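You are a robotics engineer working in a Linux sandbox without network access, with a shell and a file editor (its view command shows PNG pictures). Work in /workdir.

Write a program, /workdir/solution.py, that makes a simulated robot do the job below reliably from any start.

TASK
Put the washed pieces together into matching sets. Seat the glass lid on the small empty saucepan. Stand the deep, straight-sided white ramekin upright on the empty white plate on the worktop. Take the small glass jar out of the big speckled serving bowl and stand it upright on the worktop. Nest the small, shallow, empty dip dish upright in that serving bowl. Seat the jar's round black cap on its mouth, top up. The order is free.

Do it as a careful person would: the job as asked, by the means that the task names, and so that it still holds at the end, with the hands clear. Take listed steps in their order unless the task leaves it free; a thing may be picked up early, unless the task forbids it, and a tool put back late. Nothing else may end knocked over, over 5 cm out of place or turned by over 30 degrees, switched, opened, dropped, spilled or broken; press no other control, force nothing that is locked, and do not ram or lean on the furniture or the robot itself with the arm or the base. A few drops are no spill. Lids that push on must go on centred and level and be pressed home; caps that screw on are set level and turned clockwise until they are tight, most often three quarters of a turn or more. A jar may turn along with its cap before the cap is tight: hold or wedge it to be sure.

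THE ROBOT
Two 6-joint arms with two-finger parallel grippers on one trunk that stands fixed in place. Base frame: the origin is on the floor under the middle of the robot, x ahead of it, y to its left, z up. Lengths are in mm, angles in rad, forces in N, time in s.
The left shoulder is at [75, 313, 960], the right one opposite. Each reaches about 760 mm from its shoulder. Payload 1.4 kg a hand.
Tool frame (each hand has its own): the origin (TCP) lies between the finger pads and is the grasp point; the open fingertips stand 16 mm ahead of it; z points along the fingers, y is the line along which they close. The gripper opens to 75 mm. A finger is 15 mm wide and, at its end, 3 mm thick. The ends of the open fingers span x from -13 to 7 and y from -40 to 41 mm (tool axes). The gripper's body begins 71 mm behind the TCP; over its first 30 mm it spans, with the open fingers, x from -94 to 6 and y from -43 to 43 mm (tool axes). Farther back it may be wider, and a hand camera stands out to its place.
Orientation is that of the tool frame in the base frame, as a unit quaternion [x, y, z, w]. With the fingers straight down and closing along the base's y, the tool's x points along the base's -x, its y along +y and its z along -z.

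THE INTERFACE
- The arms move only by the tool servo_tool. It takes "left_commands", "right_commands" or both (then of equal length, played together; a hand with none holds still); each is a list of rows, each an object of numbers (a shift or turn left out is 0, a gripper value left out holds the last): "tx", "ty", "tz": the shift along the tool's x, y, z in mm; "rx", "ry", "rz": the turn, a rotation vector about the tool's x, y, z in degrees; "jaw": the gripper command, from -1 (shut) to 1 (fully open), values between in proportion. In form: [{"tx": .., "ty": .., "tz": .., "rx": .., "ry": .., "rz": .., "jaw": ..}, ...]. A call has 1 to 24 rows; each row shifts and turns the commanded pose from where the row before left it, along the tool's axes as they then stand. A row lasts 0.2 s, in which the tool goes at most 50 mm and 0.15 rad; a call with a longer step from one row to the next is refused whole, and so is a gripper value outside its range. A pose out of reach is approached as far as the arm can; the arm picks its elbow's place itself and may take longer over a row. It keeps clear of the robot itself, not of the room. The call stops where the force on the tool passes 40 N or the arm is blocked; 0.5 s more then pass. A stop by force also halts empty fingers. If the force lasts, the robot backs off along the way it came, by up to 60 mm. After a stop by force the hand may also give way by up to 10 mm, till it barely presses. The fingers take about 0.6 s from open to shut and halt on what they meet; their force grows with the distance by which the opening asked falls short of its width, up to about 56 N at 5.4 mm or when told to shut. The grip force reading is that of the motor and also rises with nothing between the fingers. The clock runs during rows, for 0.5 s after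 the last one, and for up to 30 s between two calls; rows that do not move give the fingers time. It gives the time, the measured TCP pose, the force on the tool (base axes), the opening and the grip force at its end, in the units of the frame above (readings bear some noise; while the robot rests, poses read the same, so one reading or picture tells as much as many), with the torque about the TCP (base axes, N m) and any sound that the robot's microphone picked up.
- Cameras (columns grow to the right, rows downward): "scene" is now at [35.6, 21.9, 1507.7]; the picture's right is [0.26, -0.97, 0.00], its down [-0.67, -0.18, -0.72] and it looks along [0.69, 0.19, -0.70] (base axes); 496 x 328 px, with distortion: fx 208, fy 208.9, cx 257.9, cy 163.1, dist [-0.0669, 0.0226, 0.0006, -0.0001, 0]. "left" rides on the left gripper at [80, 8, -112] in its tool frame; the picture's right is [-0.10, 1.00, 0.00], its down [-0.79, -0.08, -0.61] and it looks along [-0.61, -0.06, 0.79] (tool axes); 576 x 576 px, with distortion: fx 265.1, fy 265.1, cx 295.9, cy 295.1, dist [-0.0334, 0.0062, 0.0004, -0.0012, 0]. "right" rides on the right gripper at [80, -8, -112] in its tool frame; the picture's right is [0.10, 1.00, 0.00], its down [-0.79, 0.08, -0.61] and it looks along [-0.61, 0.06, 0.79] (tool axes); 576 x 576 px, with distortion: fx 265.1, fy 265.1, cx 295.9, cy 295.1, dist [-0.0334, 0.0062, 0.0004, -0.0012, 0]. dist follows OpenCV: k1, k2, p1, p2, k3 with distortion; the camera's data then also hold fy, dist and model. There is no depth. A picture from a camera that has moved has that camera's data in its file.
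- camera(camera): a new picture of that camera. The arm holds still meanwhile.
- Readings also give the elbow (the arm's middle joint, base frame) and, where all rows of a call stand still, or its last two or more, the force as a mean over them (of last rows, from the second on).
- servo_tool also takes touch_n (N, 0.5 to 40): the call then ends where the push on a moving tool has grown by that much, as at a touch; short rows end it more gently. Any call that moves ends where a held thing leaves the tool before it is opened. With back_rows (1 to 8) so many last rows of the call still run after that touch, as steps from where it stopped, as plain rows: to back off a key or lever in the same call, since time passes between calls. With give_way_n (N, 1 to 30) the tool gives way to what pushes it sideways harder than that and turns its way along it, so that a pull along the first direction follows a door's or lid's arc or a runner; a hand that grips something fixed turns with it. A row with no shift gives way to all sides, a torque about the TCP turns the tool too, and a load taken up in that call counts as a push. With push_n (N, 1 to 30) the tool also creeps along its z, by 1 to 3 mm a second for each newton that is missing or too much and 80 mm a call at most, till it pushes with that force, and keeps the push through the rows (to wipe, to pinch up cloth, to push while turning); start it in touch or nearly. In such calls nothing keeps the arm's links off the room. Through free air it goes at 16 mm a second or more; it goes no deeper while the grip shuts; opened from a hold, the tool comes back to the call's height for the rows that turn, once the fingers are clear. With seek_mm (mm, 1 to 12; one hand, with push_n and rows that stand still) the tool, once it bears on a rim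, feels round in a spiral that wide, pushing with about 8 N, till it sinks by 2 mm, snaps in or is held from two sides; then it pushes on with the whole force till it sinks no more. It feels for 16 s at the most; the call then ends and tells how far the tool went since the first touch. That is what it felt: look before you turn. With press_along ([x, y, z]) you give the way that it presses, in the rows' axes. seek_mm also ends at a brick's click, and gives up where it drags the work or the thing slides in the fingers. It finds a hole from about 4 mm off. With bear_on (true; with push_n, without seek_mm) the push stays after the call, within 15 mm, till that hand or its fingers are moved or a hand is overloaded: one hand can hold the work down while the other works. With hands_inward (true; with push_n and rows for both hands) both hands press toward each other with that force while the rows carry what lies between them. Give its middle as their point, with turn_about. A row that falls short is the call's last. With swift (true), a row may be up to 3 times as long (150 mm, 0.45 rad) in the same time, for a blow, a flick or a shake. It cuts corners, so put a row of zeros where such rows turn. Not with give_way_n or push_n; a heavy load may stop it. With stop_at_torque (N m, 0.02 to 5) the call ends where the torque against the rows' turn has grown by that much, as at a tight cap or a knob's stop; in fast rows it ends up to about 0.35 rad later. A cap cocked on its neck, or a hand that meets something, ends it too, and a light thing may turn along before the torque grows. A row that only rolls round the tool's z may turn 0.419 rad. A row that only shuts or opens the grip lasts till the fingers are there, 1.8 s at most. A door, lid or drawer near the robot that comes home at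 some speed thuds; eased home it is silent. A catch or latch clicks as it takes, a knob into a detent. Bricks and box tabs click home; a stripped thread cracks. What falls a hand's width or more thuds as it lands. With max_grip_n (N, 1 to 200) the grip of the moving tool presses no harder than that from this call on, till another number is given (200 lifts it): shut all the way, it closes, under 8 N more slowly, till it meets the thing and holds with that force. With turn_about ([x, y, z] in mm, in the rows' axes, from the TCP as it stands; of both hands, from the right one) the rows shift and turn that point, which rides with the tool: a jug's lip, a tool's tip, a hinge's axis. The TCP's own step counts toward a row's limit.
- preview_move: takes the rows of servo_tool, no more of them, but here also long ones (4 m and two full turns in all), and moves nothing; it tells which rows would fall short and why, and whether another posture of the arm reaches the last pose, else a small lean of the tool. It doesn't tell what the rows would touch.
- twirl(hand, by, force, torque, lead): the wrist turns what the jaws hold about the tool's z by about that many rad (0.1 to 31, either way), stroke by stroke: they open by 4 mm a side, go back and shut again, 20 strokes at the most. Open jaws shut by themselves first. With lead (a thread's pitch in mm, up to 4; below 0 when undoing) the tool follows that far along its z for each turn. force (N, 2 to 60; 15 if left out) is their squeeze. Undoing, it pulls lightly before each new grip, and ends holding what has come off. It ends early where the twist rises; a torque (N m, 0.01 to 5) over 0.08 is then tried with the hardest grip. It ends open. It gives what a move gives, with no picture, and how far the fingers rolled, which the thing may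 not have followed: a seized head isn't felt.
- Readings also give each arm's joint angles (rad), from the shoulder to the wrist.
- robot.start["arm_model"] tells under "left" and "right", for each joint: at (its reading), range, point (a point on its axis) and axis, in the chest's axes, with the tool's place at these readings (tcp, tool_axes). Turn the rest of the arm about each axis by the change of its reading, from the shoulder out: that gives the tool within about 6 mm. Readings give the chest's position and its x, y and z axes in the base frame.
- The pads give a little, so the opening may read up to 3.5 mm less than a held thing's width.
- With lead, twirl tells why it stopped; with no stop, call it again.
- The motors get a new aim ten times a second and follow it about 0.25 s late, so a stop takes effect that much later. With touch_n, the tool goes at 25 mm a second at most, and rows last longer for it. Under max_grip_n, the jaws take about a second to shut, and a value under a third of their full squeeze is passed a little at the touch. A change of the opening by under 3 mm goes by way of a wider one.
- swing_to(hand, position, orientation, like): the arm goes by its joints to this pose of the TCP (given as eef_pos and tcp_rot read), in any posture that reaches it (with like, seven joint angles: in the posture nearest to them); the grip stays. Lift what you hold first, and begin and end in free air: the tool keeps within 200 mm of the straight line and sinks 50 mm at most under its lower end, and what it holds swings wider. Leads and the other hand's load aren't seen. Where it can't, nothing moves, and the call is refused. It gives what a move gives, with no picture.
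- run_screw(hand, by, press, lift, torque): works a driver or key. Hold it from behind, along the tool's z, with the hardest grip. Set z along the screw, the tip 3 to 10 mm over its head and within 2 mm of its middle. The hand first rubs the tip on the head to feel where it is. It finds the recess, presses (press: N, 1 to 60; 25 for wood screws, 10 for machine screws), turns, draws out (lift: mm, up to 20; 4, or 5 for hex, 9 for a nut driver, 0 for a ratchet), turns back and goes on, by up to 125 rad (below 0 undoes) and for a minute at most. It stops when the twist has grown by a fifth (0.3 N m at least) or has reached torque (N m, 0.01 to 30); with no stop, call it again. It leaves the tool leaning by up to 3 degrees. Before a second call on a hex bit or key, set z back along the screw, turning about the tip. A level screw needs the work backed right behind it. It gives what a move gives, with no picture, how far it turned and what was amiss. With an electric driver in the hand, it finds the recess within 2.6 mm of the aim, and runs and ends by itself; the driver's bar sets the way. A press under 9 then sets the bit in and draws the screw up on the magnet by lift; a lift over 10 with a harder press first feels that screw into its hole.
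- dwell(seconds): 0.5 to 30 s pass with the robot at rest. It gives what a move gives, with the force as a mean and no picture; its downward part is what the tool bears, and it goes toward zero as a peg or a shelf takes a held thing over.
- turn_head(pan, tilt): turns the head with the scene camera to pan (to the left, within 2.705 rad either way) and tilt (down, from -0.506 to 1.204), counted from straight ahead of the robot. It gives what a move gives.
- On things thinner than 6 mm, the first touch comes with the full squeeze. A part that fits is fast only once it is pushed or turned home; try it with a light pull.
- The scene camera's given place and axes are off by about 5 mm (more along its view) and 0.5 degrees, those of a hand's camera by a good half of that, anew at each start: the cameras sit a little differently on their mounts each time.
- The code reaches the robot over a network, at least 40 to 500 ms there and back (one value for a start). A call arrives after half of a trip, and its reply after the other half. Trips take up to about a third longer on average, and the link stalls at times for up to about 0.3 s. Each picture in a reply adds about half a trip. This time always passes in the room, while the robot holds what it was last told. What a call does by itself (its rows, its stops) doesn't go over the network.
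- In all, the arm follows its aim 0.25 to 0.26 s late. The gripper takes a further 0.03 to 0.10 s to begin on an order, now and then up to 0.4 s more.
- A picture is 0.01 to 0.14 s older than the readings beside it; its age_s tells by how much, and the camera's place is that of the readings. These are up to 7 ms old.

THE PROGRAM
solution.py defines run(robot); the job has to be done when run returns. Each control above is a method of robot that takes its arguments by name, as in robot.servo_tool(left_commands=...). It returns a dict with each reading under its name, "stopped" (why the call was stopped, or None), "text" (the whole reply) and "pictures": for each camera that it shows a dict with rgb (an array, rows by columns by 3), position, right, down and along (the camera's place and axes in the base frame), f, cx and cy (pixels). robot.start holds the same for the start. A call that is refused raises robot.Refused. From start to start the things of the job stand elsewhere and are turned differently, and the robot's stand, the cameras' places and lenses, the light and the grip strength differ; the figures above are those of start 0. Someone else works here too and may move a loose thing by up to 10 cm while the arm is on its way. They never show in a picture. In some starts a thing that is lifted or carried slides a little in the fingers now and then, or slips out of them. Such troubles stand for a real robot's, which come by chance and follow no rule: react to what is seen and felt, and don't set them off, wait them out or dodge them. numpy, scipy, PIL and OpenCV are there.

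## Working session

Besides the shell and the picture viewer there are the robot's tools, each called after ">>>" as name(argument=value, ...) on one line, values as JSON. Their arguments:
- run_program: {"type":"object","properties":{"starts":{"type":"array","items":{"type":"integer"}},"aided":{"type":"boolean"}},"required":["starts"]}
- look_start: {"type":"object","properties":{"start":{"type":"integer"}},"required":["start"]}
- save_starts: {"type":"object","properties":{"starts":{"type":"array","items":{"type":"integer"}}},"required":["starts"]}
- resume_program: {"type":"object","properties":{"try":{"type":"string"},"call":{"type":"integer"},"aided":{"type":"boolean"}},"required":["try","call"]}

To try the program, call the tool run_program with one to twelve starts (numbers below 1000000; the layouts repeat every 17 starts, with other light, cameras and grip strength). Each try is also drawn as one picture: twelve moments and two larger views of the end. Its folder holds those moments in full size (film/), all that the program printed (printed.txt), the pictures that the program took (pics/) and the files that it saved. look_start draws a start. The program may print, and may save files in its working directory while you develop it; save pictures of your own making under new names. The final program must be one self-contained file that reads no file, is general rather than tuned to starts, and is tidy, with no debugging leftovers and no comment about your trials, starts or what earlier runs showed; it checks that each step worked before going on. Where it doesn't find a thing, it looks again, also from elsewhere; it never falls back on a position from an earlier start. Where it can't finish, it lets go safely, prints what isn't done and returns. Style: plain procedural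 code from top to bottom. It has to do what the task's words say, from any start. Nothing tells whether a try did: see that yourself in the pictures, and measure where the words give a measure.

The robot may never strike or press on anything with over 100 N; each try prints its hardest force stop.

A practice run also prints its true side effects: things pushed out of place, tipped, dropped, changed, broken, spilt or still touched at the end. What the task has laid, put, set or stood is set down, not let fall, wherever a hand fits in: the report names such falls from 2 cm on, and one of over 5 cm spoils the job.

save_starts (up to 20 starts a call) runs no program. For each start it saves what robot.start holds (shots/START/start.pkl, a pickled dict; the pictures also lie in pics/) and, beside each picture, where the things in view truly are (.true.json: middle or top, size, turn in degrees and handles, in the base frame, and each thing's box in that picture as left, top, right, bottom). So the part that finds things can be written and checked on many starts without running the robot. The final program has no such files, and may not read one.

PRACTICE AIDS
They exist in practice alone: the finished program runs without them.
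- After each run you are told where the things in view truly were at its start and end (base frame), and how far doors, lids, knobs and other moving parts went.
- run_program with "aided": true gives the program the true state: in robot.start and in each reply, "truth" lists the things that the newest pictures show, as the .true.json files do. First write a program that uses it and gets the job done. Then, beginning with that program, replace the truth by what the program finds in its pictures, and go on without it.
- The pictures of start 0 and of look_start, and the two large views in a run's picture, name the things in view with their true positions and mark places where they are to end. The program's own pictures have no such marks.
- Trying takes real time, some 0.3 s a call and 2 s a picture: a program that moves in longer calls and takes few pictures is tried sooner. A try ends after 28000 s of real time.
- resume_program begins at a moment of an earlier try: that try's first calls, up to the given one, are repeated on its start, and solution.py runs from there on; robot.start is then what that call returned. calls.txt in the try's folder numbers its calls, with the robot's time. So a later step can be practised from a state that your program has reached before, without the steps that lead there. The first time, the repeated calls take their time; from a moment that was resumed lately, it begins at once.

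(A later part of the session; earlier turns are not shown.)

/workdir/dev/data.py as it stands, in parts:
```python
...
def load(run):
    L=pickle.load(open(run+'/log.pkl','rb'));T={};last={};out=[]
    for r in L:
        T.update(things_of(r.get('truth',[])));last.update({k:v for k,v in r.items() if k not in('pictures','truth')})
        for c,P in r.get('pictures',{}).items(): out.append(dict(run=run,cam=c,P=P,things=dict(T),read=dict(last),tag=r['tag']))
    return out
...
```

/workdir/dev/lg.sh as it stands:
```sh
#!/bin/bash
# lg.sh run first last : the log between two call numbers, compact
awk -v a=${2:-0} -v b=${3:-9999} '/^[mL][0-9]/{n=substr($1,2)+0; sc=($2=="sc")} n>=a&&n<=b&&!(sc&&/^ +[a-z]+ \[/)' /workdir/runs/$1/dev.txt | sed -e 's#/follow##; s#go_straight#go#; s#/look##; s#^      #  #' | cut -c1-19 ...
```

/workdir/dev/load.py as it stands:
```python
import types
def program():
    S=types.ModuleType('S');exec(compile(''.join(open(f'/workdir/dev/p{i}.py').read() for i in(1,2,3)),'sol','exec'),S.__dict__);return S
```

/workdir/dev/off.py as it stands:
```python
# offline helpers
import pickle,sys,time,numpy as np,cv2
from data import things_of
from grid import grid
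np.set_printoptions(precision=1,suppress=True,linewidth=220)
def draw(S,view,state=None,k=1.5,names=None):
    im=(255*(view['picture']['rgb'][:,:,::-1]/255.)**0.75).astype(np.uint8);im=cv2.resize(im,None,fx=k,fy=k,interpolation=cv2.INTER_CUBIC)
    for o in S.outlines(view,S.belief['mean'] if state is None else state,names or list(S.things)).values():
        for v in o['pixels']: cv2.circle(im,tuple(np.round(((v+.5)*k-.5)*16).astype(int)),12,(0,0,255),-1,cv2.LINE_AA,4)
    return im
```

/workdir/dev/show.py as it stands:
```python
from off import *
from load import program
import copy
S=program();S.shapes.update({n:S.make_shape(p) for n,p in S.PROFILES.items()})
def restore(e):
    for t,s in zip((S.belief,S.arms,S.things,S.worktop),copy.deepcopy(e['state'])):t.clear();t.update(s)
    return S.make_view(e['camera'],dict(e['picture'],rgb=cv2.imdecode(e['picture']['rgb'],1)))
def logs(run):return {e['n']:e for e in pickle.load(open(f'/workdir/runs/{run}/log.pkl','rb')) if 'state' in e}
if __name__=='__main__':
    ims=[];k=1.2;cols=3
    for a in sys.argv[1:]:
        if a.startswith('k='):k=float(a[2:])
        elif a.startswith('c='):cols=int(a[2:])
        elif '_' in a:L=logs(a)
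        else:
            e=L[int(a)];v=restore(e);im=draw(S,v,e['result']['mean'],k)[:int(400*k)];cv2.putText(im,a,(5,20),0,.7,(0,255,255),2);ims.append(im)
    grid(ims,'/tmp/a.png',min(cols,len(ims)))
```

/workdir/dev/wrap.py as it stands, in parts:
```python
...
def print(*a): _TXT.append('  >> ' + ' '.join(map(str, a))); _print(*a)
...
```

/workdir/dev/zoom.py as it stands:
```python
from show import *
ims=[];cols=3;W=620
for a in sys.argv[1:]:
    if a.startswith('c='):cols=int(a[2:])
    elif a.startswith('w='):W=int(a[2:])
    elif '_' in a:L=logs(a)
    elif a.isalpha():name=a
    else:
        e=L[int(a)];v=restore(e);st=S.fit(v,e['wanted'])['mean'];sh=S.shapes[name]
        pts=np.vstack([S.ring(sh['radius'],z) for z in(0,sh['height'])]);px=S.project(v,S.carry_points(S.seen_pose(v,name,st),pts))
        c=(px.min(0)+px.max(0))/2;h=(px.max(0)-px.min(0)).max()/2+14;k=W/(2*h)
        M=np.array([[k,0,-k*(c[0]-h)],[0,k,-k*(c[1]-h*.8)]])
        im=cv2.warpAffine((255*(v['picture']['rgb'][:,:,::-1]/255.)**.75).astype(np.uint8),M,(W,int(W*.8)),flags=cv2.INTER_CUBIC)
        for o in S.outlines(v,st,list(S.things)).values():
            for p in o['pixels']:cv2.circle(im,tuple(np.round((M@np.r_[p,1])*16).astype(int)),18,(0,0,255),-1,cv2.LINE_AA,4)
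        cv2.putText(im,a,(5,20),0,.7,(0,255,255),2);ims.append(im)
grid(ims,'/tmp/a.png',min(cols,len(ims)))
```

View /workdir/runs/016_start0/film.png

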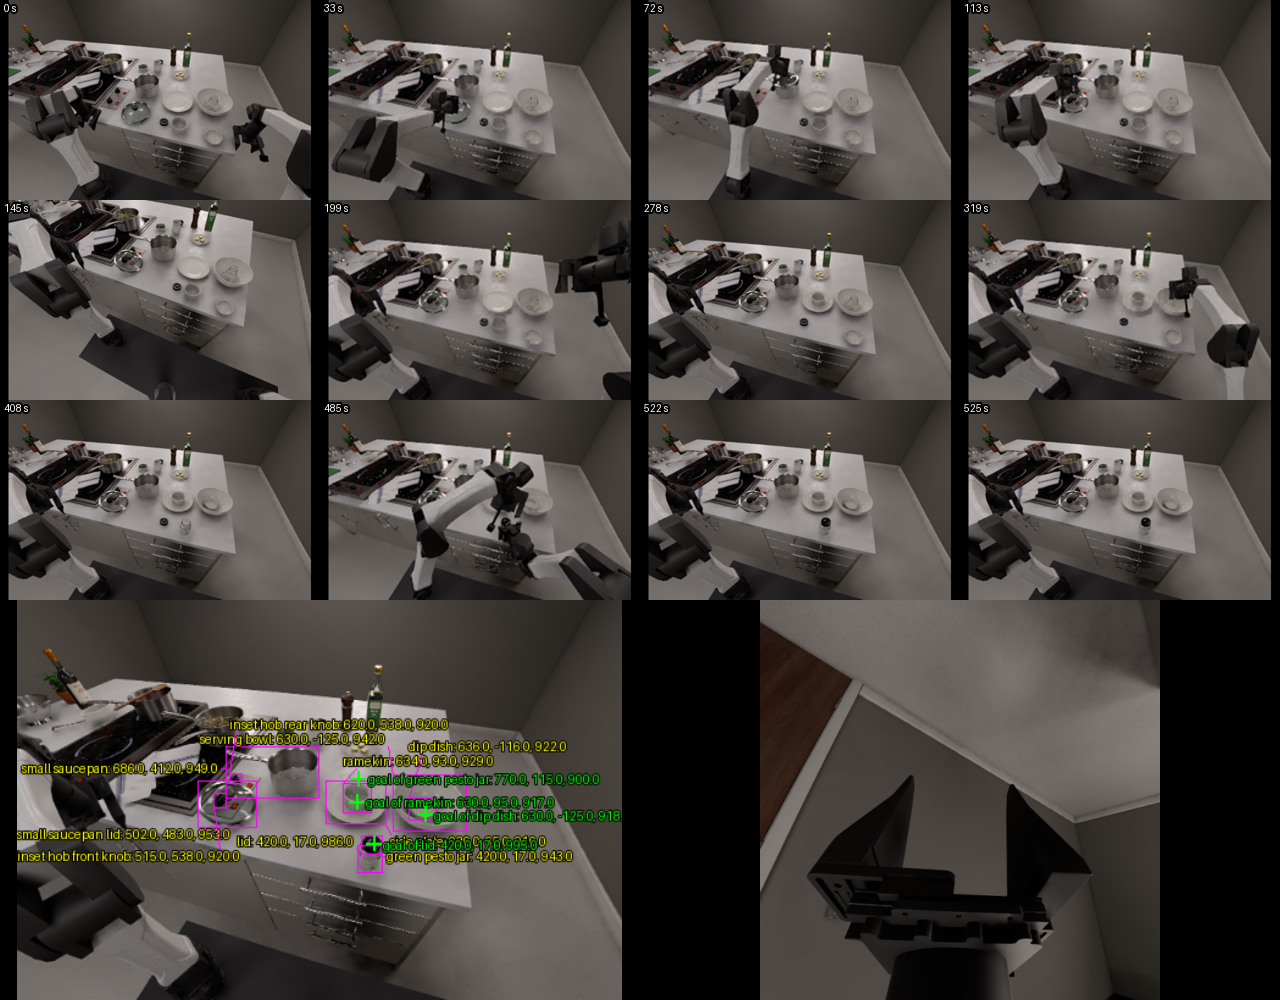

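```bash
cd /workdir/dev; export OMP_NUM_THREADS=1; python show.py k=1.35 c=2 016_start0 16 19 26 33; python - <<'EOF'
import pickle
for e in pickle.load(open('../runs/016_start0/log.pkl','rb')):
    if 14<=e['n']<=34:
        r=e['rep'];T={t['name']:t for t in r.get('truth',[])};l=T.get('small saucepan lid')
        print(e['n'],e['call'],r.get('left_eef_pos'),r.get('left_joint angles'),l and (l['centre'],l['tilt'],l['foot_top_z']))
EOF
```

```text
14 servo_tool [477.2, 324.9, 935.9] [-0.044, -0.002, 0.0, 2.304, -0.147, 1.607, -0.014] ([478.0, 327.0, 929.0], 0, [900.0, 958.0])
15 servo_tool [476.0, 324.3, 970.2] [-0.04, -0.059, 0.0, 2.201, 0.028, 1.614, -0.016] ([476.0, 326.0, 962.0], 1, [931.0, 993.0])
16 camera None None ([476.0, 326.0, 962.0], 1, [931.0, 993.0])
17 servo_tool [476.1, 324.7, 1031.7] [-0.042, -0.108, 0.0, 1.995, 0.281, 1.613, -0.016] ([476.0, 326.0, 1024.0], 1, [993.0, 1055.0])
18 servo_tool [691.5, 326.3, 1059.2] [-0.035, 0.874, 0.0, 0.538, 0.738, 1.593, -0.009] ([694.0, 328.0, 1074.0], 6, [1032.0, 1116.0])
19 camera None None ([692.0, 328.0, 1066.0], 5, [1025.0, 1107.0])
20 servo_tool [677.7, 326.5, 1044.6] [-0.017, 0.768, 0.0, 0.773, 0.637, 1.649, -0.059] ([673.0, 330.0, 1023.0], 3, [988.0, 1057.0])
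21 servo_tool [679.5, 326.2, 1034.8] [-0.017, 0.737, 0.0, 0.88, 0.543, 1.644, -0.065] ([679.0, 330.0, 1024.0], 0, [994.0, 1054.0])
22 servo_tool [681.3, 327.3, 1033.5] [-0.017, 0.723, 0.0, 0.923, 0.492, 1.655, -0.058] ([681.0, 330.0, 1023.0], 1, [992.0, 1054.0])
23 servo_tool [681.8, 325.8, 1032.5] [-0.017, 0.726, 0.0, 0.92, 0.494, 1.646, -0.063] ([682.0, 329.0, 1023.0], 1, [992.0, 1054.0])
24 servo_tool [681.6, 326.3, 1032.1] [-0.017, 0.726, 0.0, 0.922, 0.494, 1.648, -0.058] ([682.0, 329.0, 1023.0], 1, [991.0, 1054.0])
25 servo_tool [681.6, 326.1, 1031.9] [-0.017, 0.724, 0.0, 0.925, 0.492, 1.648, -0.058] ([682.0, 329.0, 1022.0], 1, [991.0, 1054.0])
26 camera None None ([682.0, 329.0, 1022.0], 1, [991.0, 1054.0])
27 servo_tool [674.1, 325.8, 1032.4] [-0.017, 0.737, 0.0, 0.871, 0.579, 1.648, -0.061] ([673.0, 329.0, 1022.0], 2, [989.0, 1055.0])
28 servo_tool [503.3, 525.9, 1052.6] [-0.454, 0.452, 0.0, 1.086, 0.913, 1.616, -0.038] ([501.0, 531.0, 1039.0], 17, [978.0, 1100.0])
29 servo_tool [235.1, 564.0, 1069.9] [-0.976, 0.059, 0.0, 1.4, 1.319, 1.581, -0.026] ([228.0, 572.0, 1053.0], 36, [964.0, 1142.0])
30 camera None None ([228.0, 572.0, 1053.0], 36, [964.0, 1142.0])
31 servo_tool [493.2, 529.1, 1070.3] [-0.468, 0.483, 0.0, 0.949, 1.047, 1.613, -0.058] ([489.0, 536.0, 1056.0], 18, [994.0, 1119.0])
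32 servo_tool [678.7, 330.3, 1053.1] [-0.026, 0.873, 0.0, 0.524, 0.815, 1.637, -0.068] ([674.0, 333.0, 1040.0], 3, [1004.0, 1075.0])
33 camera None None ([674.0, 333.0, 1039.0], 3, [1004.0, 1075.0])
34 dwell [678.3, 329.6, 1052.5] [-0.026, 0.873, 0.0, 0.525, 0.815, 1.637, -0.068] ([674.0, 333.0, 1039.0], 3, [1004.0, 1075.0])
```

View /tmp/a.png

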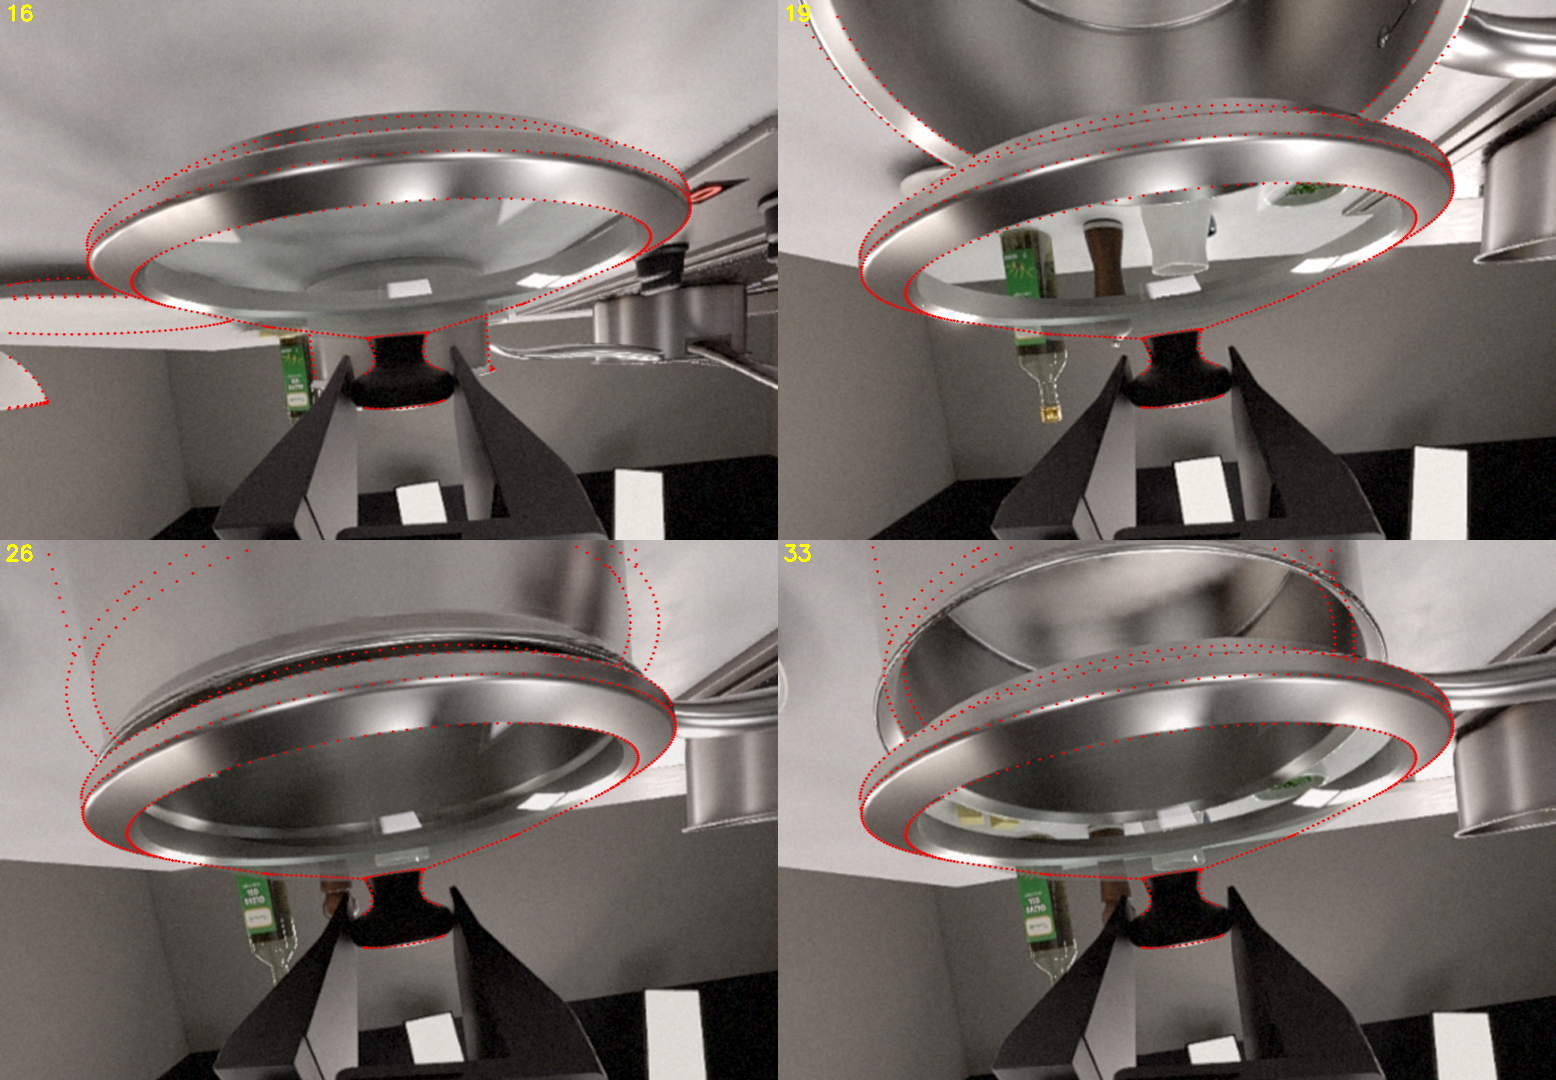

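```bash
cd /workdir/dev; export OMP_NUM_THREADS=1; cat > rel.py <<'EOF'
import pickle,sys,numpy as np
from scipy.spatial.transform import Rotation as R
np.set_printoptions(precision=1,suppress=True,linewidth=200)
run,hand,name,a,b=sys.argv[1:6]
last=None
for e in pickle.load(open(f'../runs/{run}/log.pkl','rb')):
    r=e['rep']
    if hand+'_eef_pos' in r:last=r
    if int(a)<=e['n']<=int(b):
        l={t['name']:t for t in r.get('truth',[])}.get(name)
        p=np.array(last[hand+'_eef_pos']);M=R.from_quat(last[hand+'_tcp_rot']).as_matrix()
        s=f"{e['n']} {e['call'][:6]} t{r.get('time')} rows {len(e['kw'].get(hand+'_commands',[]))} {p}"
        if l:s+=f" true-read {np.array(l['centre'])-p} intool {M.T@(np.array(l['centre'])-p)} tilt {l['tilt']}"
        if 'picture' in e and e['camera']==hand:s+=f" cam {M.T@(np.array(e['picture']['position'])-p)} age {e['picture'].get('age_s')}"
        else:s+=f" F{last[hand+'_wrist_force']} M{last[hand+'_moment']}"
        print(s)
EOF
python rel.py 016_start0 left 'small saucepan lid' 15 34; python rel.py 011_start0 left 'small saucepan lid' 15 26
```

```text
15 servo_ t35.9 rows 11 [476.  324.3 970.2] true-read [ 0.   1.7 -8.2] intool [6.8 1.4 4.7] tilt 1 F[0.0, 0.1, -5.7] M[0.02, 0.0, -0.01]
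16 camera tNone rows 0 [476.  324.3 970.2] true-read [ 0.   1.7 -8.2] intool [6.8 1.4 4.7] tilt 1 cam [  79.2    7.8 -111.6] age 0.03
17 servo_ t39.0 rows 7 [ 476.1  324.7 1031.7] true-read [-0.1  1.3 -7.7] intool [6.4 1.  4.3] tilt 1 F[0.5, -0.4, -5.2] M[0.03, -0.03, 0.04]
18 servo_ t42.5 rows 13 [ 691.5  326.3 1059.2] true-read [ 2.5  1.7 14.8] intool [-13.8   1.9  -5.9] tilt 6 F[10.9, 0.4, 1.0] M[0.01, 0.15, 0.12]
19 camera tNone rows 0 [ 691.5  326.3 1059.2] true-read [0.5 1.7 6.8] intool [-6.   1.8 -3.2] tilt 5 cam [  75.3    7.5 -113.4] age 0.044
20 servo_ t45.4 rows 5 [ 677.7  326.5 1044.6] true-read [ -4.7   3.5 -21.6] intool [20.5  1.7  8.8] tilt 3 F[-7.8, 0.9, -9.9] M[-0.03, -0.07, -0.02]
21 servo_ t47.0 rows 5 [ 679.5  326.2 1034.8] true-read [ -0.5   3.8 -10.8] intool [9.4 2.8 5.9] tilt 0 F[6.6, 0.6, -0.8] M[-0.04, 0.09, 0.06]
22 servo_ t48.6 rows 4 [ 681.3  327.3 1033.5] true-read [ -0.3   2.7 -10.5] intool [9.1 1.7 5.7] tilt 1 F[7.1, 0.0, -0.8] M[0.02, 0.18, -0.04]
23 servo_ t50.2 rows 5 [ 681.8  325.8 1032.5] true-read [ 0.2  3.2 -9.5] intool [8.  2.3 5.6] tilt 1 F[-3.8, 1.1, -3.2] M[0.01, 0.01, 0.07]
24 servo_ t51.7 rows 4 [ 681.6  326.3 1032.1] true-read [ 0.4  2.7 -9.1] intool [7.5 1.8 5.5] tilt 1 F[-1.6, 0.4, -2.6] M[0.03, 0.06, 0.02]
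25 servo_ t53.2 rows 4 [ 681.6  326.1 1031.9] true-read [ 0.4  2.9 -9.9] intool [8.2 2.  5.9] tilt 1 F[3.4, 0.2, 0.3] M[-0.03, 0.23, 0.0]
26 camera tNone rows 0 [ 681.6  326.1 1031.9] true-read [ 0.4  2.9 -9.9] intool [8.2 2.  5.9] tilt 1 cam [  79.3    8.1 -111.7] age 0.023
27 servo_ t56.1 rows 4 [ 674.1  325.8 1032.4] true-read [ -1.1   3.2 -10.4] intool [9.2 2.3 5.4] tilt 2 F[-9.9, 0.0, -6.4] M[0.03, -0.08, 0.0]
28 servo_ t59.8 rows 15 [ 503.3  525.9 1052.6] true-read [ -2.3   5.1 -13.6] intool [ 8.7  4.8 10.8] tilt 17 F[6.5, 2.3, 0.1] M[0.06, 0.03, 0.03]
29 servo_ t63.5 rows 15 [ 235.1  564.  1069.9] true-read [ -7.1   8.  -16.9] intool [ 3.8 10.1 16.9] tilt 36 F[2.6, 2.4, -0.4] M[0.07, 0.03, 0.04]
30 camera tNone rows 0 [ 235.1  564.  1069.9] true-read [ -7.1   8.  -16.9] intool [ 3.8 10.1 16.9] tilt 36 F[2.6, 2.4, -0.4] M[0.07, 0.03, 0.04]
31 servo_ t68.0 rows 15 [ 493.2  529.1 1070.3] true-read [ -4.2   6.9 -14.3] intool [ 9.7  7.  11.2] tilt 18 F[-3.1, -1.1, -4.5] M[0.01, 0.05, -0.02]
32 servo_ t71.8 rows 15 [ 678.7  330.3 1053.1] true-read [ -4.7   2.7 -13.1] intool [13.4  1.6  4.3] tilt 3 F[10.2, 0.9, 2.4] M[-0.01, 0.18, -0.03]
33 camera tNone rows 0 [ 678.7  330.3 1053.1] true-read [ -4.7   2.7 -14.1] intool [14.2  1.5  4.9] tilt 3 cam [  79.6    7.9 -111.5] age 0.045
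34 dwell t74.2 rows 0 [ 678.3  329.6 1052.5] true-read [ -4.3   3.4 -13.5] intool [13.5  2.3  4.9] tilt 3 F[1.3, 1.1, -1.1] M[0.02, 0.12, 0.01]
15 servo_ t35.4 rows 5 [479.  323.1 938. ] true-read [-1.   2.9 -9. ] intool [8.  2.7 4.4] tilt 0 F[-2.0, 0.7, 0.0] M[-0.04, -0.06, -0.02]
16 servo_ t38.1 rows 10 [477.3 322.8 972. ] true-read [ -2.3   2.2 -13. ] intool [12.   1.9  5.7] tilt 1 F[-0.5, 0.5, -6.2] M[0.03, -0.05, -0.02]
17 camera tNone rows 0 [477.3 322.8 972. ] true-read [ -2.3   2.2 -13. ] intool [12.   1.9  5.7] tilt 1 cam [  79.5    8.  -111.4] age 0.034
18 servo_ t41.4 rows 8 [ 478.3  323.  1044.9] true-read [ -2.3   1.  -12.9] intool [11.9  0.7  5.5] tilt 1 F[-0.2, 0.4, -5.4] M[0.02, -0.03, 0.03]
19 servo_ t44.8 rows 13 [ 678.4  323.8 1073.8] true-read [-1.4  0.2 -2.8] intool [3.1 0.3 0.4] tilt 10 F[13.4, 0.4, 3.3] M[0.09, 0.16, -0.01]
20 camera tNone rows 0 [ 678.4  323.8 1073.8] true-read [ -3.4   0.2 -14.8] intool [14.2  0.3  5.4] tilt 10 cam [  81.1    7.8 -110.9] age 0.044
21 servo_ t48.1 rows 7 [ 684.4  324.1 1044.1] true-read [ -3.4   3.9 -18.1] intool [17.2  1.   7.6] tilt 1 F[5.0, 1.0, -1.0] M[-0.12, 0.16, 0.01]
22 servo_ t49.7 rows 5 [ 689.3  329.5 1046.7] true-read [ -3.3   0.5 -17.7] intool [16.6 -2.3  6.7] tilt 1 F[-6.0, -0.4, -4.8] M[-0.03, 0.04, -0.03]
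23 servo_ t51.2 rows 4 [ 687.2  329.9 1044.6] true-read [ -3.2   0.1 -17.6] intool [16.4 -2.6  6.8] tilt 1 F[6.6, -0.3, -0.1] M[0.02, 0.07, 0.01]
24 camera tNone rows 0 [ 687.2  329.9 1044.6] true-read [ -3.2   0.1 -17.6] intool [16.4 -2.6  6.8] tilt 1 cam [  79.3    7.6 -111.6] age 0.024
25 servo_ t54.8 rows 8 [ 689.6  326.  1034.1] true-read [ -2.6   4.  -17.1] intool [16.1  1.1  7.5] tilt 0 F[2.8, -0.4, -2.3] M[-0.01, 0.05, 0.01]
26 servo_ t57.5 rows 10 [ 690.1  325.6 1031.9] true-read [ -2.1   4.4 -16.9] intool [15.7  1.4  7.8] tilt 0 F[3.3, 0.4, 0.7] M[-0.16, 0.01, -0.08]
```

```bash
cd /workdir/dev; ./lg.sh 016_start0 225 260 | cut -c1-210; echo; grep -n ">>\|!!" ../runs/016_start6/dev.txt | cut -c1-200; ./lg.sh 016_start6 205 232 | cut -c1-210
```

```text
m225 t457 l park/travel [227 555 1071] short[-3.0 -4.6 -8.6] F[2 2 1] o74.4/0
L226 sc search/search_scene/search_scene d0/0.0 bow 0.77/87 pla 0.68/31 jar 0.69/24 cap 0.79/12 ram 0.68/40 dis 0.70/33 lid 0.45/58 pan 0.36/72
m227 t463 r tighten/inspect/travel [395 -2 1065] short[-2.9 -2.4 -3.9] F[-3 -3 -2] o75.0/0 M0.08
L228 ri tighten/inspect/look d2/0.2 cap* 0.72/51 lid 0.11/38 pan 0.24/120 gain [2] | cap [425.8 17.2 979.6] t1.3 err[4.9 2.3 -0.2] tt0 yaw -106.0 -64.0 z986.0
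m229 t467 r tighten/straddle/travel [425 18 1024] short[2.9 3.0 1.1] F[2 1 -1] o75.0/0 M0.03
m230 t468 r tighten/straddle/go [420 17 1012] short[-1.2 1.4 1.1] F[-0 0 3] o75.0/0 M0.03
L231 ri tighten/straddle/look d3/0.5 jar* 0.65/133 pan 0.13/69 gain [5] | jar [425.6 18.5 899.9] t0.2 err[4.5 3.3 -0.1] tt0 yaw -106.0 -64.0 z986.0
m232 t471 r tighten/straddle/settle/go [424 15 1011] short[1.4 -1.7 -0.0] F[-3 -3 0] o75.0/0 M0.03
m233 t473 r tighten/straddle/settle/go [421 18 1013] short[-0.9 1.1 1.9] F[1 -0 -4] o75.0/0 M0.03
m234 t476 r tighten/straddle/go [422 15 924] short[-0.2 -1.9 -3.4] F[-0 0 3] o75.0/0 M-0.02
m235 t478 r tighten/straddle/settle/go [423 18 929] short[1.0 1.6 1.7] F[-1 0 -3] o75.0/0 M-0.05
m236 t480 r tighten/pinch/set_fingers [423 18 930] short[0.8 1.5 2.6] F[-1 -2 0] o58.4/56 M-0.06
m237 t485 l tighten/inspect/travel [404 23 1080] short[0.6 0.9 2.9] F[-4 5 -5] o74.4/0 M-0.02
L238 le tighten/inspect/look d2/0.3 jar 0.35/88 cap* 0.65/51 lid 0.20/29 pan 0.16/96 gain [-2] | cap [424.5 18.6 980.3] t1.9 err[4.7 1.7 0.5] tt0 yaw -106.0 -64.0 z986.0
m239 t487 l tighten/straddle/travel [418 19 1029] short[-1.0 -1.0 -2.1] F[3 -5 4] o63.6/0 M0.07
m240 t489 l tighten/straddle/go [419 20 1019] short[-0.4 -0.3 -0.8] F[2 -4 2] o63.6/0 M0.06
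L241 le tighten/straddle/look d1/0.2 jar 0.37/115 cap* 0.56/62 pan 0.10/78 gain [-1] | cap [424.4 18.7 980.3] t1.6 err[4.5 1.8 0.6] tt0 yaw -106.0 -64.0 z986.0
m242 t492 l tighten/straddle/go [419 20 994] short[-0.1 -0.8 0.8] F[1 -1 0] o63.6/0 M-0.03
L243 le tighten/straddle/look d1/0.2 jar 0.34/138 cap* 0.39/60 lid 0.06/3 pan 0.09/71 gain [1] MOVED | cap [427.8 19.1 980.2] t1.7 err[7.9 2.2 0.5] tt0 yaw -106.0 -64.0 z986.0
  >> Setback: the cap is not where it was thought to be.
m245 t495 l recover/free_hand/release [420 20 994] short[0.6 -1.4 0.7] F[-0 1 -1] o63.6/0
m246 t497 l recover/free_hand/release/set_fingers [420 20 994] short[0.6 -1.4 0.7] F[-1 1 -1] o63.6/0
m247 t499 l recover/free_hand/rise [419 21 1042] short[-0.7 1.3 1.6] F[-5 3 -4] o63.6/0
m248 t504 l recover/park/travel [229 561 1081] short[-1.3 0.8 0.6] F[1 0 -0] o74.4/0
m250 t507 r recover/free_hand/release [423 18 929] short[0.4 2.4 2.2] F[-0 -1 0] o58.4/56
m251 t509 r recover/free_hand/release/set_fingers [423 18 929] short[-0.3 3.1 2.2] F[-1 0 -2] o75.0/0
m252 t513 r recover/free_hand/rise [423 18 1039] short[1.1 -1.4 -0.8] F[0 -0 -2] o75.0/0
m254 t520 r recover/park/travel [229 -561 1083] short[-1.0 -1.0 2.9] F[-1 3 -3] o75.0/0
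L255 sc search/search_scene/search_scene d0/0.0 bow 0.78/87 pla 0.67/31 jar 0.69/39 ram 0.69/40 dis 0.71/33 lid 0.45/58 pan 0.36/72
  >> Setback: no hand can bring the cap to its place.
L256 sc search/search_scene/search_scene d0/0.0 bow 0.77/87 pla 0.68/32 jar 0.68/39 ram 0.69/40 dis 0.71/33 lid 0.45/58 pan 0.35/73
  >> Setback: no hand can bring the cap to its place.
L257 sc search/search_scene/search_scene d0/0.0 bow 0.77/87 pla 0.67/31 jar 0.68/39 ram 0.69/40 dis 0.71/33 lid 0.44/58 pan 0.36/72
  >> Setback: no hand can bring the cap to its place.
L258 sc search/search_scene/search_scene d0/0.0 bow 0.78/87 pla 0.67/32 jar 0.68/39 ram 0.69/40 dis 0.71/33 lid 0.45/58 pan 0.36/73
  >> Not done: lid, cap, screwing.

251:  !! call 204 stopped in row 2 (right hand): the held thing left the tool; the commanded pose is now the measured one ['stopped in row 2 (right hand): the held thing left the tool; the commanded p
253:  >> Setback: the right arm stopped: stopped in row 2 (right hand): the held thing left the tool; the commanded pose is now the measured one.
285:  >> Setback: no hand can bring the cap to its place.
299:  >> Setback: no hand can bring the cap to its place.
309:  >> Setback: no hand can bring the cap to its place.
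319:  >> Not done: cap, screwing.
m206 t425 r recover/free_hand/release [444 -48 998] short[30.9 -1.1 16.2] F[1 1 1] o0.0/43
m207 t427 r recover/free_hand/release/set_fingers [444 -48 997] short[30.4 -1.4 15.4] F[3 1 0] o63.9/0
m208 t430 r recover/free_hand/rise [442 -49 1039] short[-1.5 -0.8 -1.2] F[-3 -4 -3] o63.9/0
m209 t435 r recover/park/travel [231 -563 1082] short[1.0 -2.8 1.6] F[3 -1 3] o75.0/0
m211 t438 l recover/free_hand/release [410 -59 930] short[-11.2 -16.9 1.7] F[1 1 0] o57.6/53
m212 t440 l recover/free_hand/release/set_fingers [409 -61 929] short[-12.4 -18.6 1.7] F[0 -1 -2] o74.6/0
m213 t444 l recover/free_hand/rise [407 -64 1038] short[-1.7 -2.8 -1.8] F[1 1 -4] o74.6/0
m215 t451 l recover/park/travel [249 566 1086] short[18.8 5.5 5.8] F[1 1 -2] o74.6/0
L216 sc search/search_scene/search_scene d1/0.0 bow 0.70/97 pla 0.60/35 pan 0.57/19 lid 0.59/91 ram 0.59/45 dis 0.63/36 jar 0.67/41
m217 t458 r move/find_grasp/inspect/travel [396 -69 1071] short[-3.6 0.7 -1.1] F[-3 -3 -4] o75.0/0
L218 ri move/find_grasp/inspect/look d1/0.4 jar* 0.64/133 cap 0.09/24 gain [0] | jar [417.1 -56.3 900.0] t0.0 err[10.1 2.7 0.0] tt0
m219 t464 r park/travel [230 -563 1083] short[0.2 -3.4 3.3] F[4 -4 5] o75.0/0
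L220 sc search/search_scene/search_scene d1/0.0 bow 0.71/97 pla 0.61/35 pan 0.56/19 lid 0.59/91 ram 0.58/45 dis 0.62/36 jar 0.62/41
m221 t470 r move/find_grasp/inspect/travel [472 -62 1000] short[-1.6 -0.7 -3.2] F[-2 -2 0] o75.0/0
L222 ri move/find_grasp/inspect/look d2/0.2 cap* 0.68/14 gain [6] MOVED | cap [443.9 -87.7 900.0] t0.0 err[36.9 -28.7 -76.7] tt0
  >> Setback: no hand can bring the cap to its place.
m224 t474 r recover/free_hand/release [471 -63 995] short[-3.8 -1.5 -8.1] F[4 1 1] o75.0/0
m225 t476 r recover/free_hand/release/set_fingers [471 -63 995] short[-3.8 -1.5 -8.1] F[2 2 1] o75.0/0
m226 t478 r recover/free_hand/rise [467 -64 1045] short[-2.2 -0.3 -0.0] F[3 1 0] o75.0/0
m227 t483 r recover/park/travel [231 -564 1086] short[1.4 -4.1 5.5] F[2 -2 3] o75.0/0
L228 sc search/search_scene/search_scene d0/0.0 bow 0.71/97 pla 0.62/35 pan 0.57/19 lid 0.61/91 ram 0.57/45 dis 0.64/36 jar 0.65/41
  >> Setback: no hand can bring the cap to its place.
L229 sc search/search_scene/search_scene d0/0.0 bow 0.71/99 pla 0.61/35 pan 0.57/19 lid 0.60/91 ram 0.58/45 dis 0.63/36 jar 0.64/41
  >> Setback: no hand can bring the cap to its place.
L230 sc search/search_scene/search_scene d0/0.0 bow 0.71/99 pla 0.63/35 pan 0.57/19 lid 0.58/91 ram 0.58/45 dis 0.63/36 jar 0.64/41
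  >> Not done: cap, screwing.
```

```bash
cd /workdir/dev; export OMP_NUM_THREADS=1; ./lg.sh 016_start6 183 205 | cut -c1-200; python zoom.py c=3 w=520 cap 016_start0 238 241 243
```

```text
m183 t369 r tighten/pinch/set_fingers [425 -47 992] short[-0.8 -0.1 -0.2] F[-2 -1 0] o50.0/22 M0.01
m184 t373 r tighten/turn_cap [422 -45 991] short[5.5 0.3 7.1] F[-3 -4 -0] o50.0/21 M0.08
m185 t375 r tighten/release [422 -44 992] short[6.2 -0.3 7.8] F[1 2 1] o50.0/22 M0.03
m186 t377 r tighten/release/set_fingers [422 -44 992] short[6.2 -0.3 7.8] F[2 2 1] o63.9/0 M0.01
m187 t380 r tighten/go [424 -48 991] short[-1.3 -1.0 -0.6] F[-5 -2 -3] o63.9/0 M-0.04
L188 ri tighten/look d0/0.1 cap* 0.71/62 gain [-2] | cap [424.8 -40.8 977.8] t0.7 err[6.8 4.2 0.1] tt0 yaw 106.0 -69.0 z984.0
m189 t384 r tighten/pinch/set_fingers [424 -48 991] short[-1.0 -1.1 -0.9] F[0 0 0] o50.0/21 M-0.03
m190 t388 r tighten/turn_cap [421 -45 991] short[6.1 -0.2 7.9] F[-2 -4 1] o50.0/22 M0.09
m191 t390 r tighten/release [421 -45 990] short[6.5 -1.4 7.3] F[2 2 1] o50.0/21 M-0.02
m192 t392 r tighten/release/set_fingers [421 -45 991] short[6.8 -1.2 8.0] F[0 1 1] o63.9/0 M0.03
m193 t396 r tighten/go [424 -47 991] short[-0.7 -0.6 -0.1] F[-6 -3 -2] o63.9/0 M-0.04
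L194 ri tighten/look d0/0.1 cap* 0.73/63 gain [-3] | cap [424.8 -41.3 977.4] t0.7 err[6.7 4.6 -0.4] tt0 yaw 31.0 -70.0 z984.0
m195 t399 r tighten/pinch/set_fingers [425 -47 991] short[-0.2 -0.7 0.4] F[-6 -2 -0] o49.8/22 M-0.04
m196 t404 r tighten/turn_cap [427 -46 991] short[10.7 -0.9 7.3] F[-3 -4 -0] o49.1/22 M0.20
m197 t406 r tighten/release [427 -46 991] short[11.9 -2.2 7.6] F[1 0 -0] o49.1/22 M0.07
m198 t408 r tighten/release/set_fingers [426 -46 991] short[11.3 -2.1 7.4] F[-2 0 -1] o64.3/0 M0.00
m199 t412 r tighten/go [424 -48 990] short[-0.8 -1.1 0.1] F[-5 -2 -3] o64.3/0 M0.00
L200 ri tighten/look d0/0.1 cap* 0.74/59 gain [-6] | cap [421.3 -43.1 977.1] t0.9 err[7.2 4.9 0.3] tt1 yaw -19.0 -73.0 z983.0
m201 t414 r tighten/settle/go [422 -48 989] short[0.7 0.6 -1.0] F[6 2 1] o64.3/0 M-0.02
m202 t417 r tighten/pinch/set_fingers [421 -48 989] short[-0.2 1.1 -0.6] F[3 0 -0] o49.8/20 M-0.04
m203 t422 r tighten/turn_cap [441 -48 996] short[27.4 -1.2 14.1] F[5 0 2] o15.1/1 M-0.07
  !! call 204 stopped in row 2 (right hand): the held thing left the tool; the commanded pose is now the measured one ['stopped in row 2 (right hand): the held thing left the tool; the comma
m204 t423 r tighten/release [444 -48 997] short[31.0 -1.0 15.3] F[-2 -2 -1] o0.0/43 M-0.04
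  >> Setback: the right arm stopped: stopped in row 2 (right hand): the held thing left the tool; the commanded pose is now the measured one.
```

View /tmp/a.png

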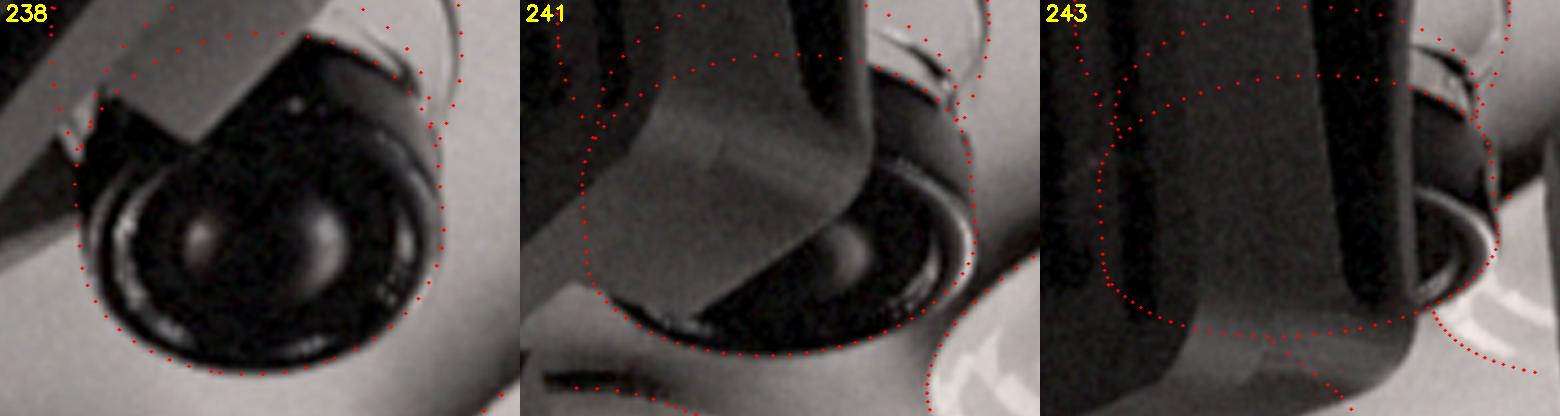

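```bash
cd /workdir/dev; export OMP_NUM_THREADS=1; python - <<'EOF'
import pickle,numpy as np
for e in pickle.load(open('../runs/016_start6/log.pkl','rb')):
    r=e['rep']
    if e['n'] in(175,183,190,196,202,203,204,205,206,210,211,212) and 'left_eef_pos' in r:print(e['n'],r['left_eef_pos'],r['left_joint angles'],r['left_wrist_force'],r['left_moment'],{k:np.round(sum(x.get(k,0) for x in e['kw'].get('left_commands',[])),1).item() for k in('tx','ty','tz','rx','ry','rz')} if 'left_commands' in e['kw'] else '')
EOF
grep -n ">>\|!!" ../runs/016_start10/dev.txt | cut -c1-150; ./lg.sh 016_start10 3 24 | cut -c1-210
```

```text
183 [414.2, -44.0, 933.6] [0.869, 0.405, 0.0, 2.402, -1.176, 1.876, 0.03] [-1.1, 1.2, 0.3] [0.01, 0.02, -0.06] 
190 [414.1, -44.4, 933.6] [0.871, 0.405, 0.0, 2.4, -1.176, 1.876, 0.03] [-0.1, 1.9, 1.7] [0.0, -0.01, -0.07] 
196 [411.5, -48.6, 934.1] [0.871, 0.405, 0.0, 2.4, -1.18, 1.85, 0.026] [-0.2, 0.1, 0.3] [0.04, -0.08, -0.27] 
202 [413.0, -46.3, 933.9] [0.873, 0.407, 0.0, 2.4, -1.178, 1.868, 0.028] [-0.7, 1.7, 0.3] [0.02, -0.09, -0.06] 
203 [406.7, -54.0, 934.2] [0.883, 0.407, 0.0, 2.4, -1.18, 1.843, 0.028] [-1.2, -0.5, 0.0] [0.11, -0.08, -0.07] 
204 [405.7, -54.8, 934.3] [0.885, 0.405, 0.0, 2.4, -1.182, 1.84, 0.026] [-0.4, -0.5, -1.0] [-0.05, 0.0, -0.1] 
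205 [405.8, -54.7, 934.2] [0.885, 0.407, 0.0, 2.4, -1.182, 1.84, 0.026] [-0.1, 0.5, -0.4] [0.02, -0.02, -0.02] 
206 [405.8, -54.7, 934.2] [0.885, 0.407, 0.0, 2.4, -1.182, 1.84, 0.026] [-0.3, -0.4, 0.8] [0.03, 0.02, -0.01] 
210 [405.9, -54.6, 934.2] [0.885, 0.407, 0.0, 2.4, -1.182, 1.84, 0.028] [-0.1, -0.2, -0.4] [0.02, 0.04, 0.04] 
211 [402.0, -58.5, 934.5] [0.89, 0.401, 0.0, 2.4, -1.175, 1.822, 0.023] [1.3, 0.6, 0.2] [-0.05, -0.06, 0.07] {'tx': 0.2, 'ty': -12.7, 'tz': -2.1, 'rx': 3.1, 'ry': 0.6, 'rz': 0.5}
212 [400.7, -60.2, 934.6] [0.89, 0.401, 0.0, 2.4, -1.175, 1.81, 0.023] [0.4, -1.2, -2.0] [0.02, -0.06, 0.11] {'tx': 0.0, 'ty': 0.0, 'tz': 0.0, 'rx': 0.0, 'ry': 0.0, 'rz': 0.0}
93:  >> Setback: the lid is not where it was thought to be.
105:  !! call 83 None ['left hand out of reach, approached as far as the arm can: row 9 (row 9: joint 4 at its end (1 is at the shoulder); short by 4.
107:  >> Setback on the way back: the left arm stopped: out of reach.
122:  >> Setback: no hand can bring the lid to its place.
132:  >> Setback: no hand can bring the lid to its place.
181:  >> Setback: the plate is not where it was thought to be.
217:  !! call 154 stopped in row 9 (right hand): the held thing left the tool; the commanded pose is now the measured one ['stopped in row 9 (right ha
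219:  >> Setback: the right arm stopped: stopped in row 9 (right hand): the held thing left the tool; the commanded pose is now the measured one.
284:  >> Setback: the jar slipped.
465:  !! call 355 stopped in row 1 (right hand): the held thing left the tool; the commanded pose is now the measured one ['stopped in row 1 (right ha
467:  >> Setback: the right arm stopped: stopped in row 1 (right hand): the held thing left the tool; the commanded pose is now the measured one.
529:  !! call 397 stopped in row 19 (right hand): the held thing left the tool; the commanded pose is now the measured one ['stopped in row 19 (right 
531:  >> Setback: the right arm stopped: stopped in row 19 (right hand): the held thing left the tool; the commanded pose is now the measured one.
532:  !! call 399 stopped in row 1 (right hand): the held thing left the tool; the commanded pose is now the measured one ['stopped in row 1 (right ha
534:  >> Setback on the way back: the right arm stopped: stopped in row 1 (right hand): the held thing left the tool; the commanded pose is now the me
598:  !! call 444 stopped in row 19 (right hand): the held thing left the tool; the commanded pose is now the measured one ['stopped in row 19 (right 
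600:  >> Setback: the right arm stopped: stopped in row 19 (right hand): the held thing left the tool; the commanded pose is now the measured one.
622:  >> Not done: lid, jar, cap, screwing.
L3 sc search/search_scene/search_scene d6/0.1 bow 0.71/87 pla 0.81/35 pan 0.63/78 lid 0.66/126 jar 0.52/29 cap 0.83/12 ram 0.62/60 dis 0.68/42
m4 t14 l move/find_grasp/inspect/travel [267 619 1211] short[-0.5 -3.5 -1.3] F[-1 -2 -5] o74.9/0
m5 t19 l move/find_grasp/inspect/travel [428 57 1184] short[0.9 -2.0 5.6] F[-4 4 -4] o74.9/0
m6 t23 l move/find_grasp/inspect/travel [442 49 1031] short[-1.2 2.4 -3.7] F[3 -4 2] o74.9/0
L7 le move/find_grasp/inspect/look d5/7.8 lid* 0.70/302 gain [226] MOVED | lid [470.8 36.1 900.1] t0.0 err[-0.2 -10.9 0.1] tt0
m8 t27 l move/pick_up/straddle/travel [467 37 989] short[-0.1 -1.0 -0.4] F[2 -2 -1] o74.9/0
m9 t29 l move/pick_up/straddle/go [467 38 977] short[0.0 0.4 -0.4] F[1 -0 2] o74.9/0
L10 le move/pick_up/straddle/look d4/0.3 lid* 0.60/271 gain [-26] | lid [470.3 36.5 900.0] t0.0 err[-0.7 -10.5 0.0] tt0
m11 t31 l move/pick_up/straddle/settle/go [467 38 976] short[0.3 0.3 -1.4] F[3 -2 -0] o74.9/0
m12 t34 l move/pick_up/straddle/go [466 37 951] short[-0.8 -0.8 0.8] F[0 0 3] o74.9/0
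m13 t36 l move/pick_up/pinch/set_fingers [465 37 951] short[-1.3 -0.6 0.9] F[-0 1 0] o40.0/60
m14 t39 l move/pick_up/go [465 36 983] short[0.7 0.1 -3.4] F[-0 0 -6] o40.0/61
L15 le move/pick_up/look d4/1.0 bow 0.24/29 lid* 0.73/225 gain [3] | lid [468.5 37.4 929.0] t1.5 err[-0.8 -9.0 -0.1] tt1
m16 t42 l move/set_down/travel [465 38 1029] short[-0.2 -0.2 0.5] F[0 1 -6] o40.0/59
m17 t46 l move/set_down/travel [730 25 1087] short[-0.8 3.2 4.8] F[-11 3 -6] o40.0/60
L18 le move/set_down/look d2/0.5 pan* 0.70/203 lid* 0.69/225 gain [0 -0] | lid [734.2 24.9 1037.9] t0.7 err[-3.1 -6.9 -0.1] tt0 | pan [739.3 16.7 899.9] t0.0 err[9.4 -11.3 -2.2] tt0
m19 t49 l move/set_down/travel [734 18 1082] short[-0.7 -0.5 -0.0] F[-9 4 -4] o40.0/60
m20 t51 l move/set_down/go [736 16 1047] short[1.5 -2.2 -7.0] F[10 -4 -1] o40.0/60
m21 t53 l move/set_down/settle/go [736 19 1048] short[1.3 1.1 -5.0] F[8 -3 -2] o40.0/60
L22 le move/set_down/look d0/0.2 pan* 0.44/112 lid* 0.45/77 gain [2 -1] | lid [740.7 18.2 996.8] t0.5 err[-3.1 -6.0 1.8] tt0 | pan [737.7 16.8 899.9] t0.0 err[7.7 -11.2 -2.2] tt0
m23 t56 l move/set_down/go [732 19 1053] short[-1.0 0.2 -0.9] F[6 -2 -3] o40.0/60
L24 le move/set_down/look d0/0.2 pla 0.16/16 pan* 0.31/122 lid* 0.36/166 gain [29 23] MOVED | lid [752.0 11.5 1005.1] t6.7 err[8.7 -10.3 5.9] tt0 | pan [770.8 35.4 899.9] t0.0 err[40.8 7.4 -
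```

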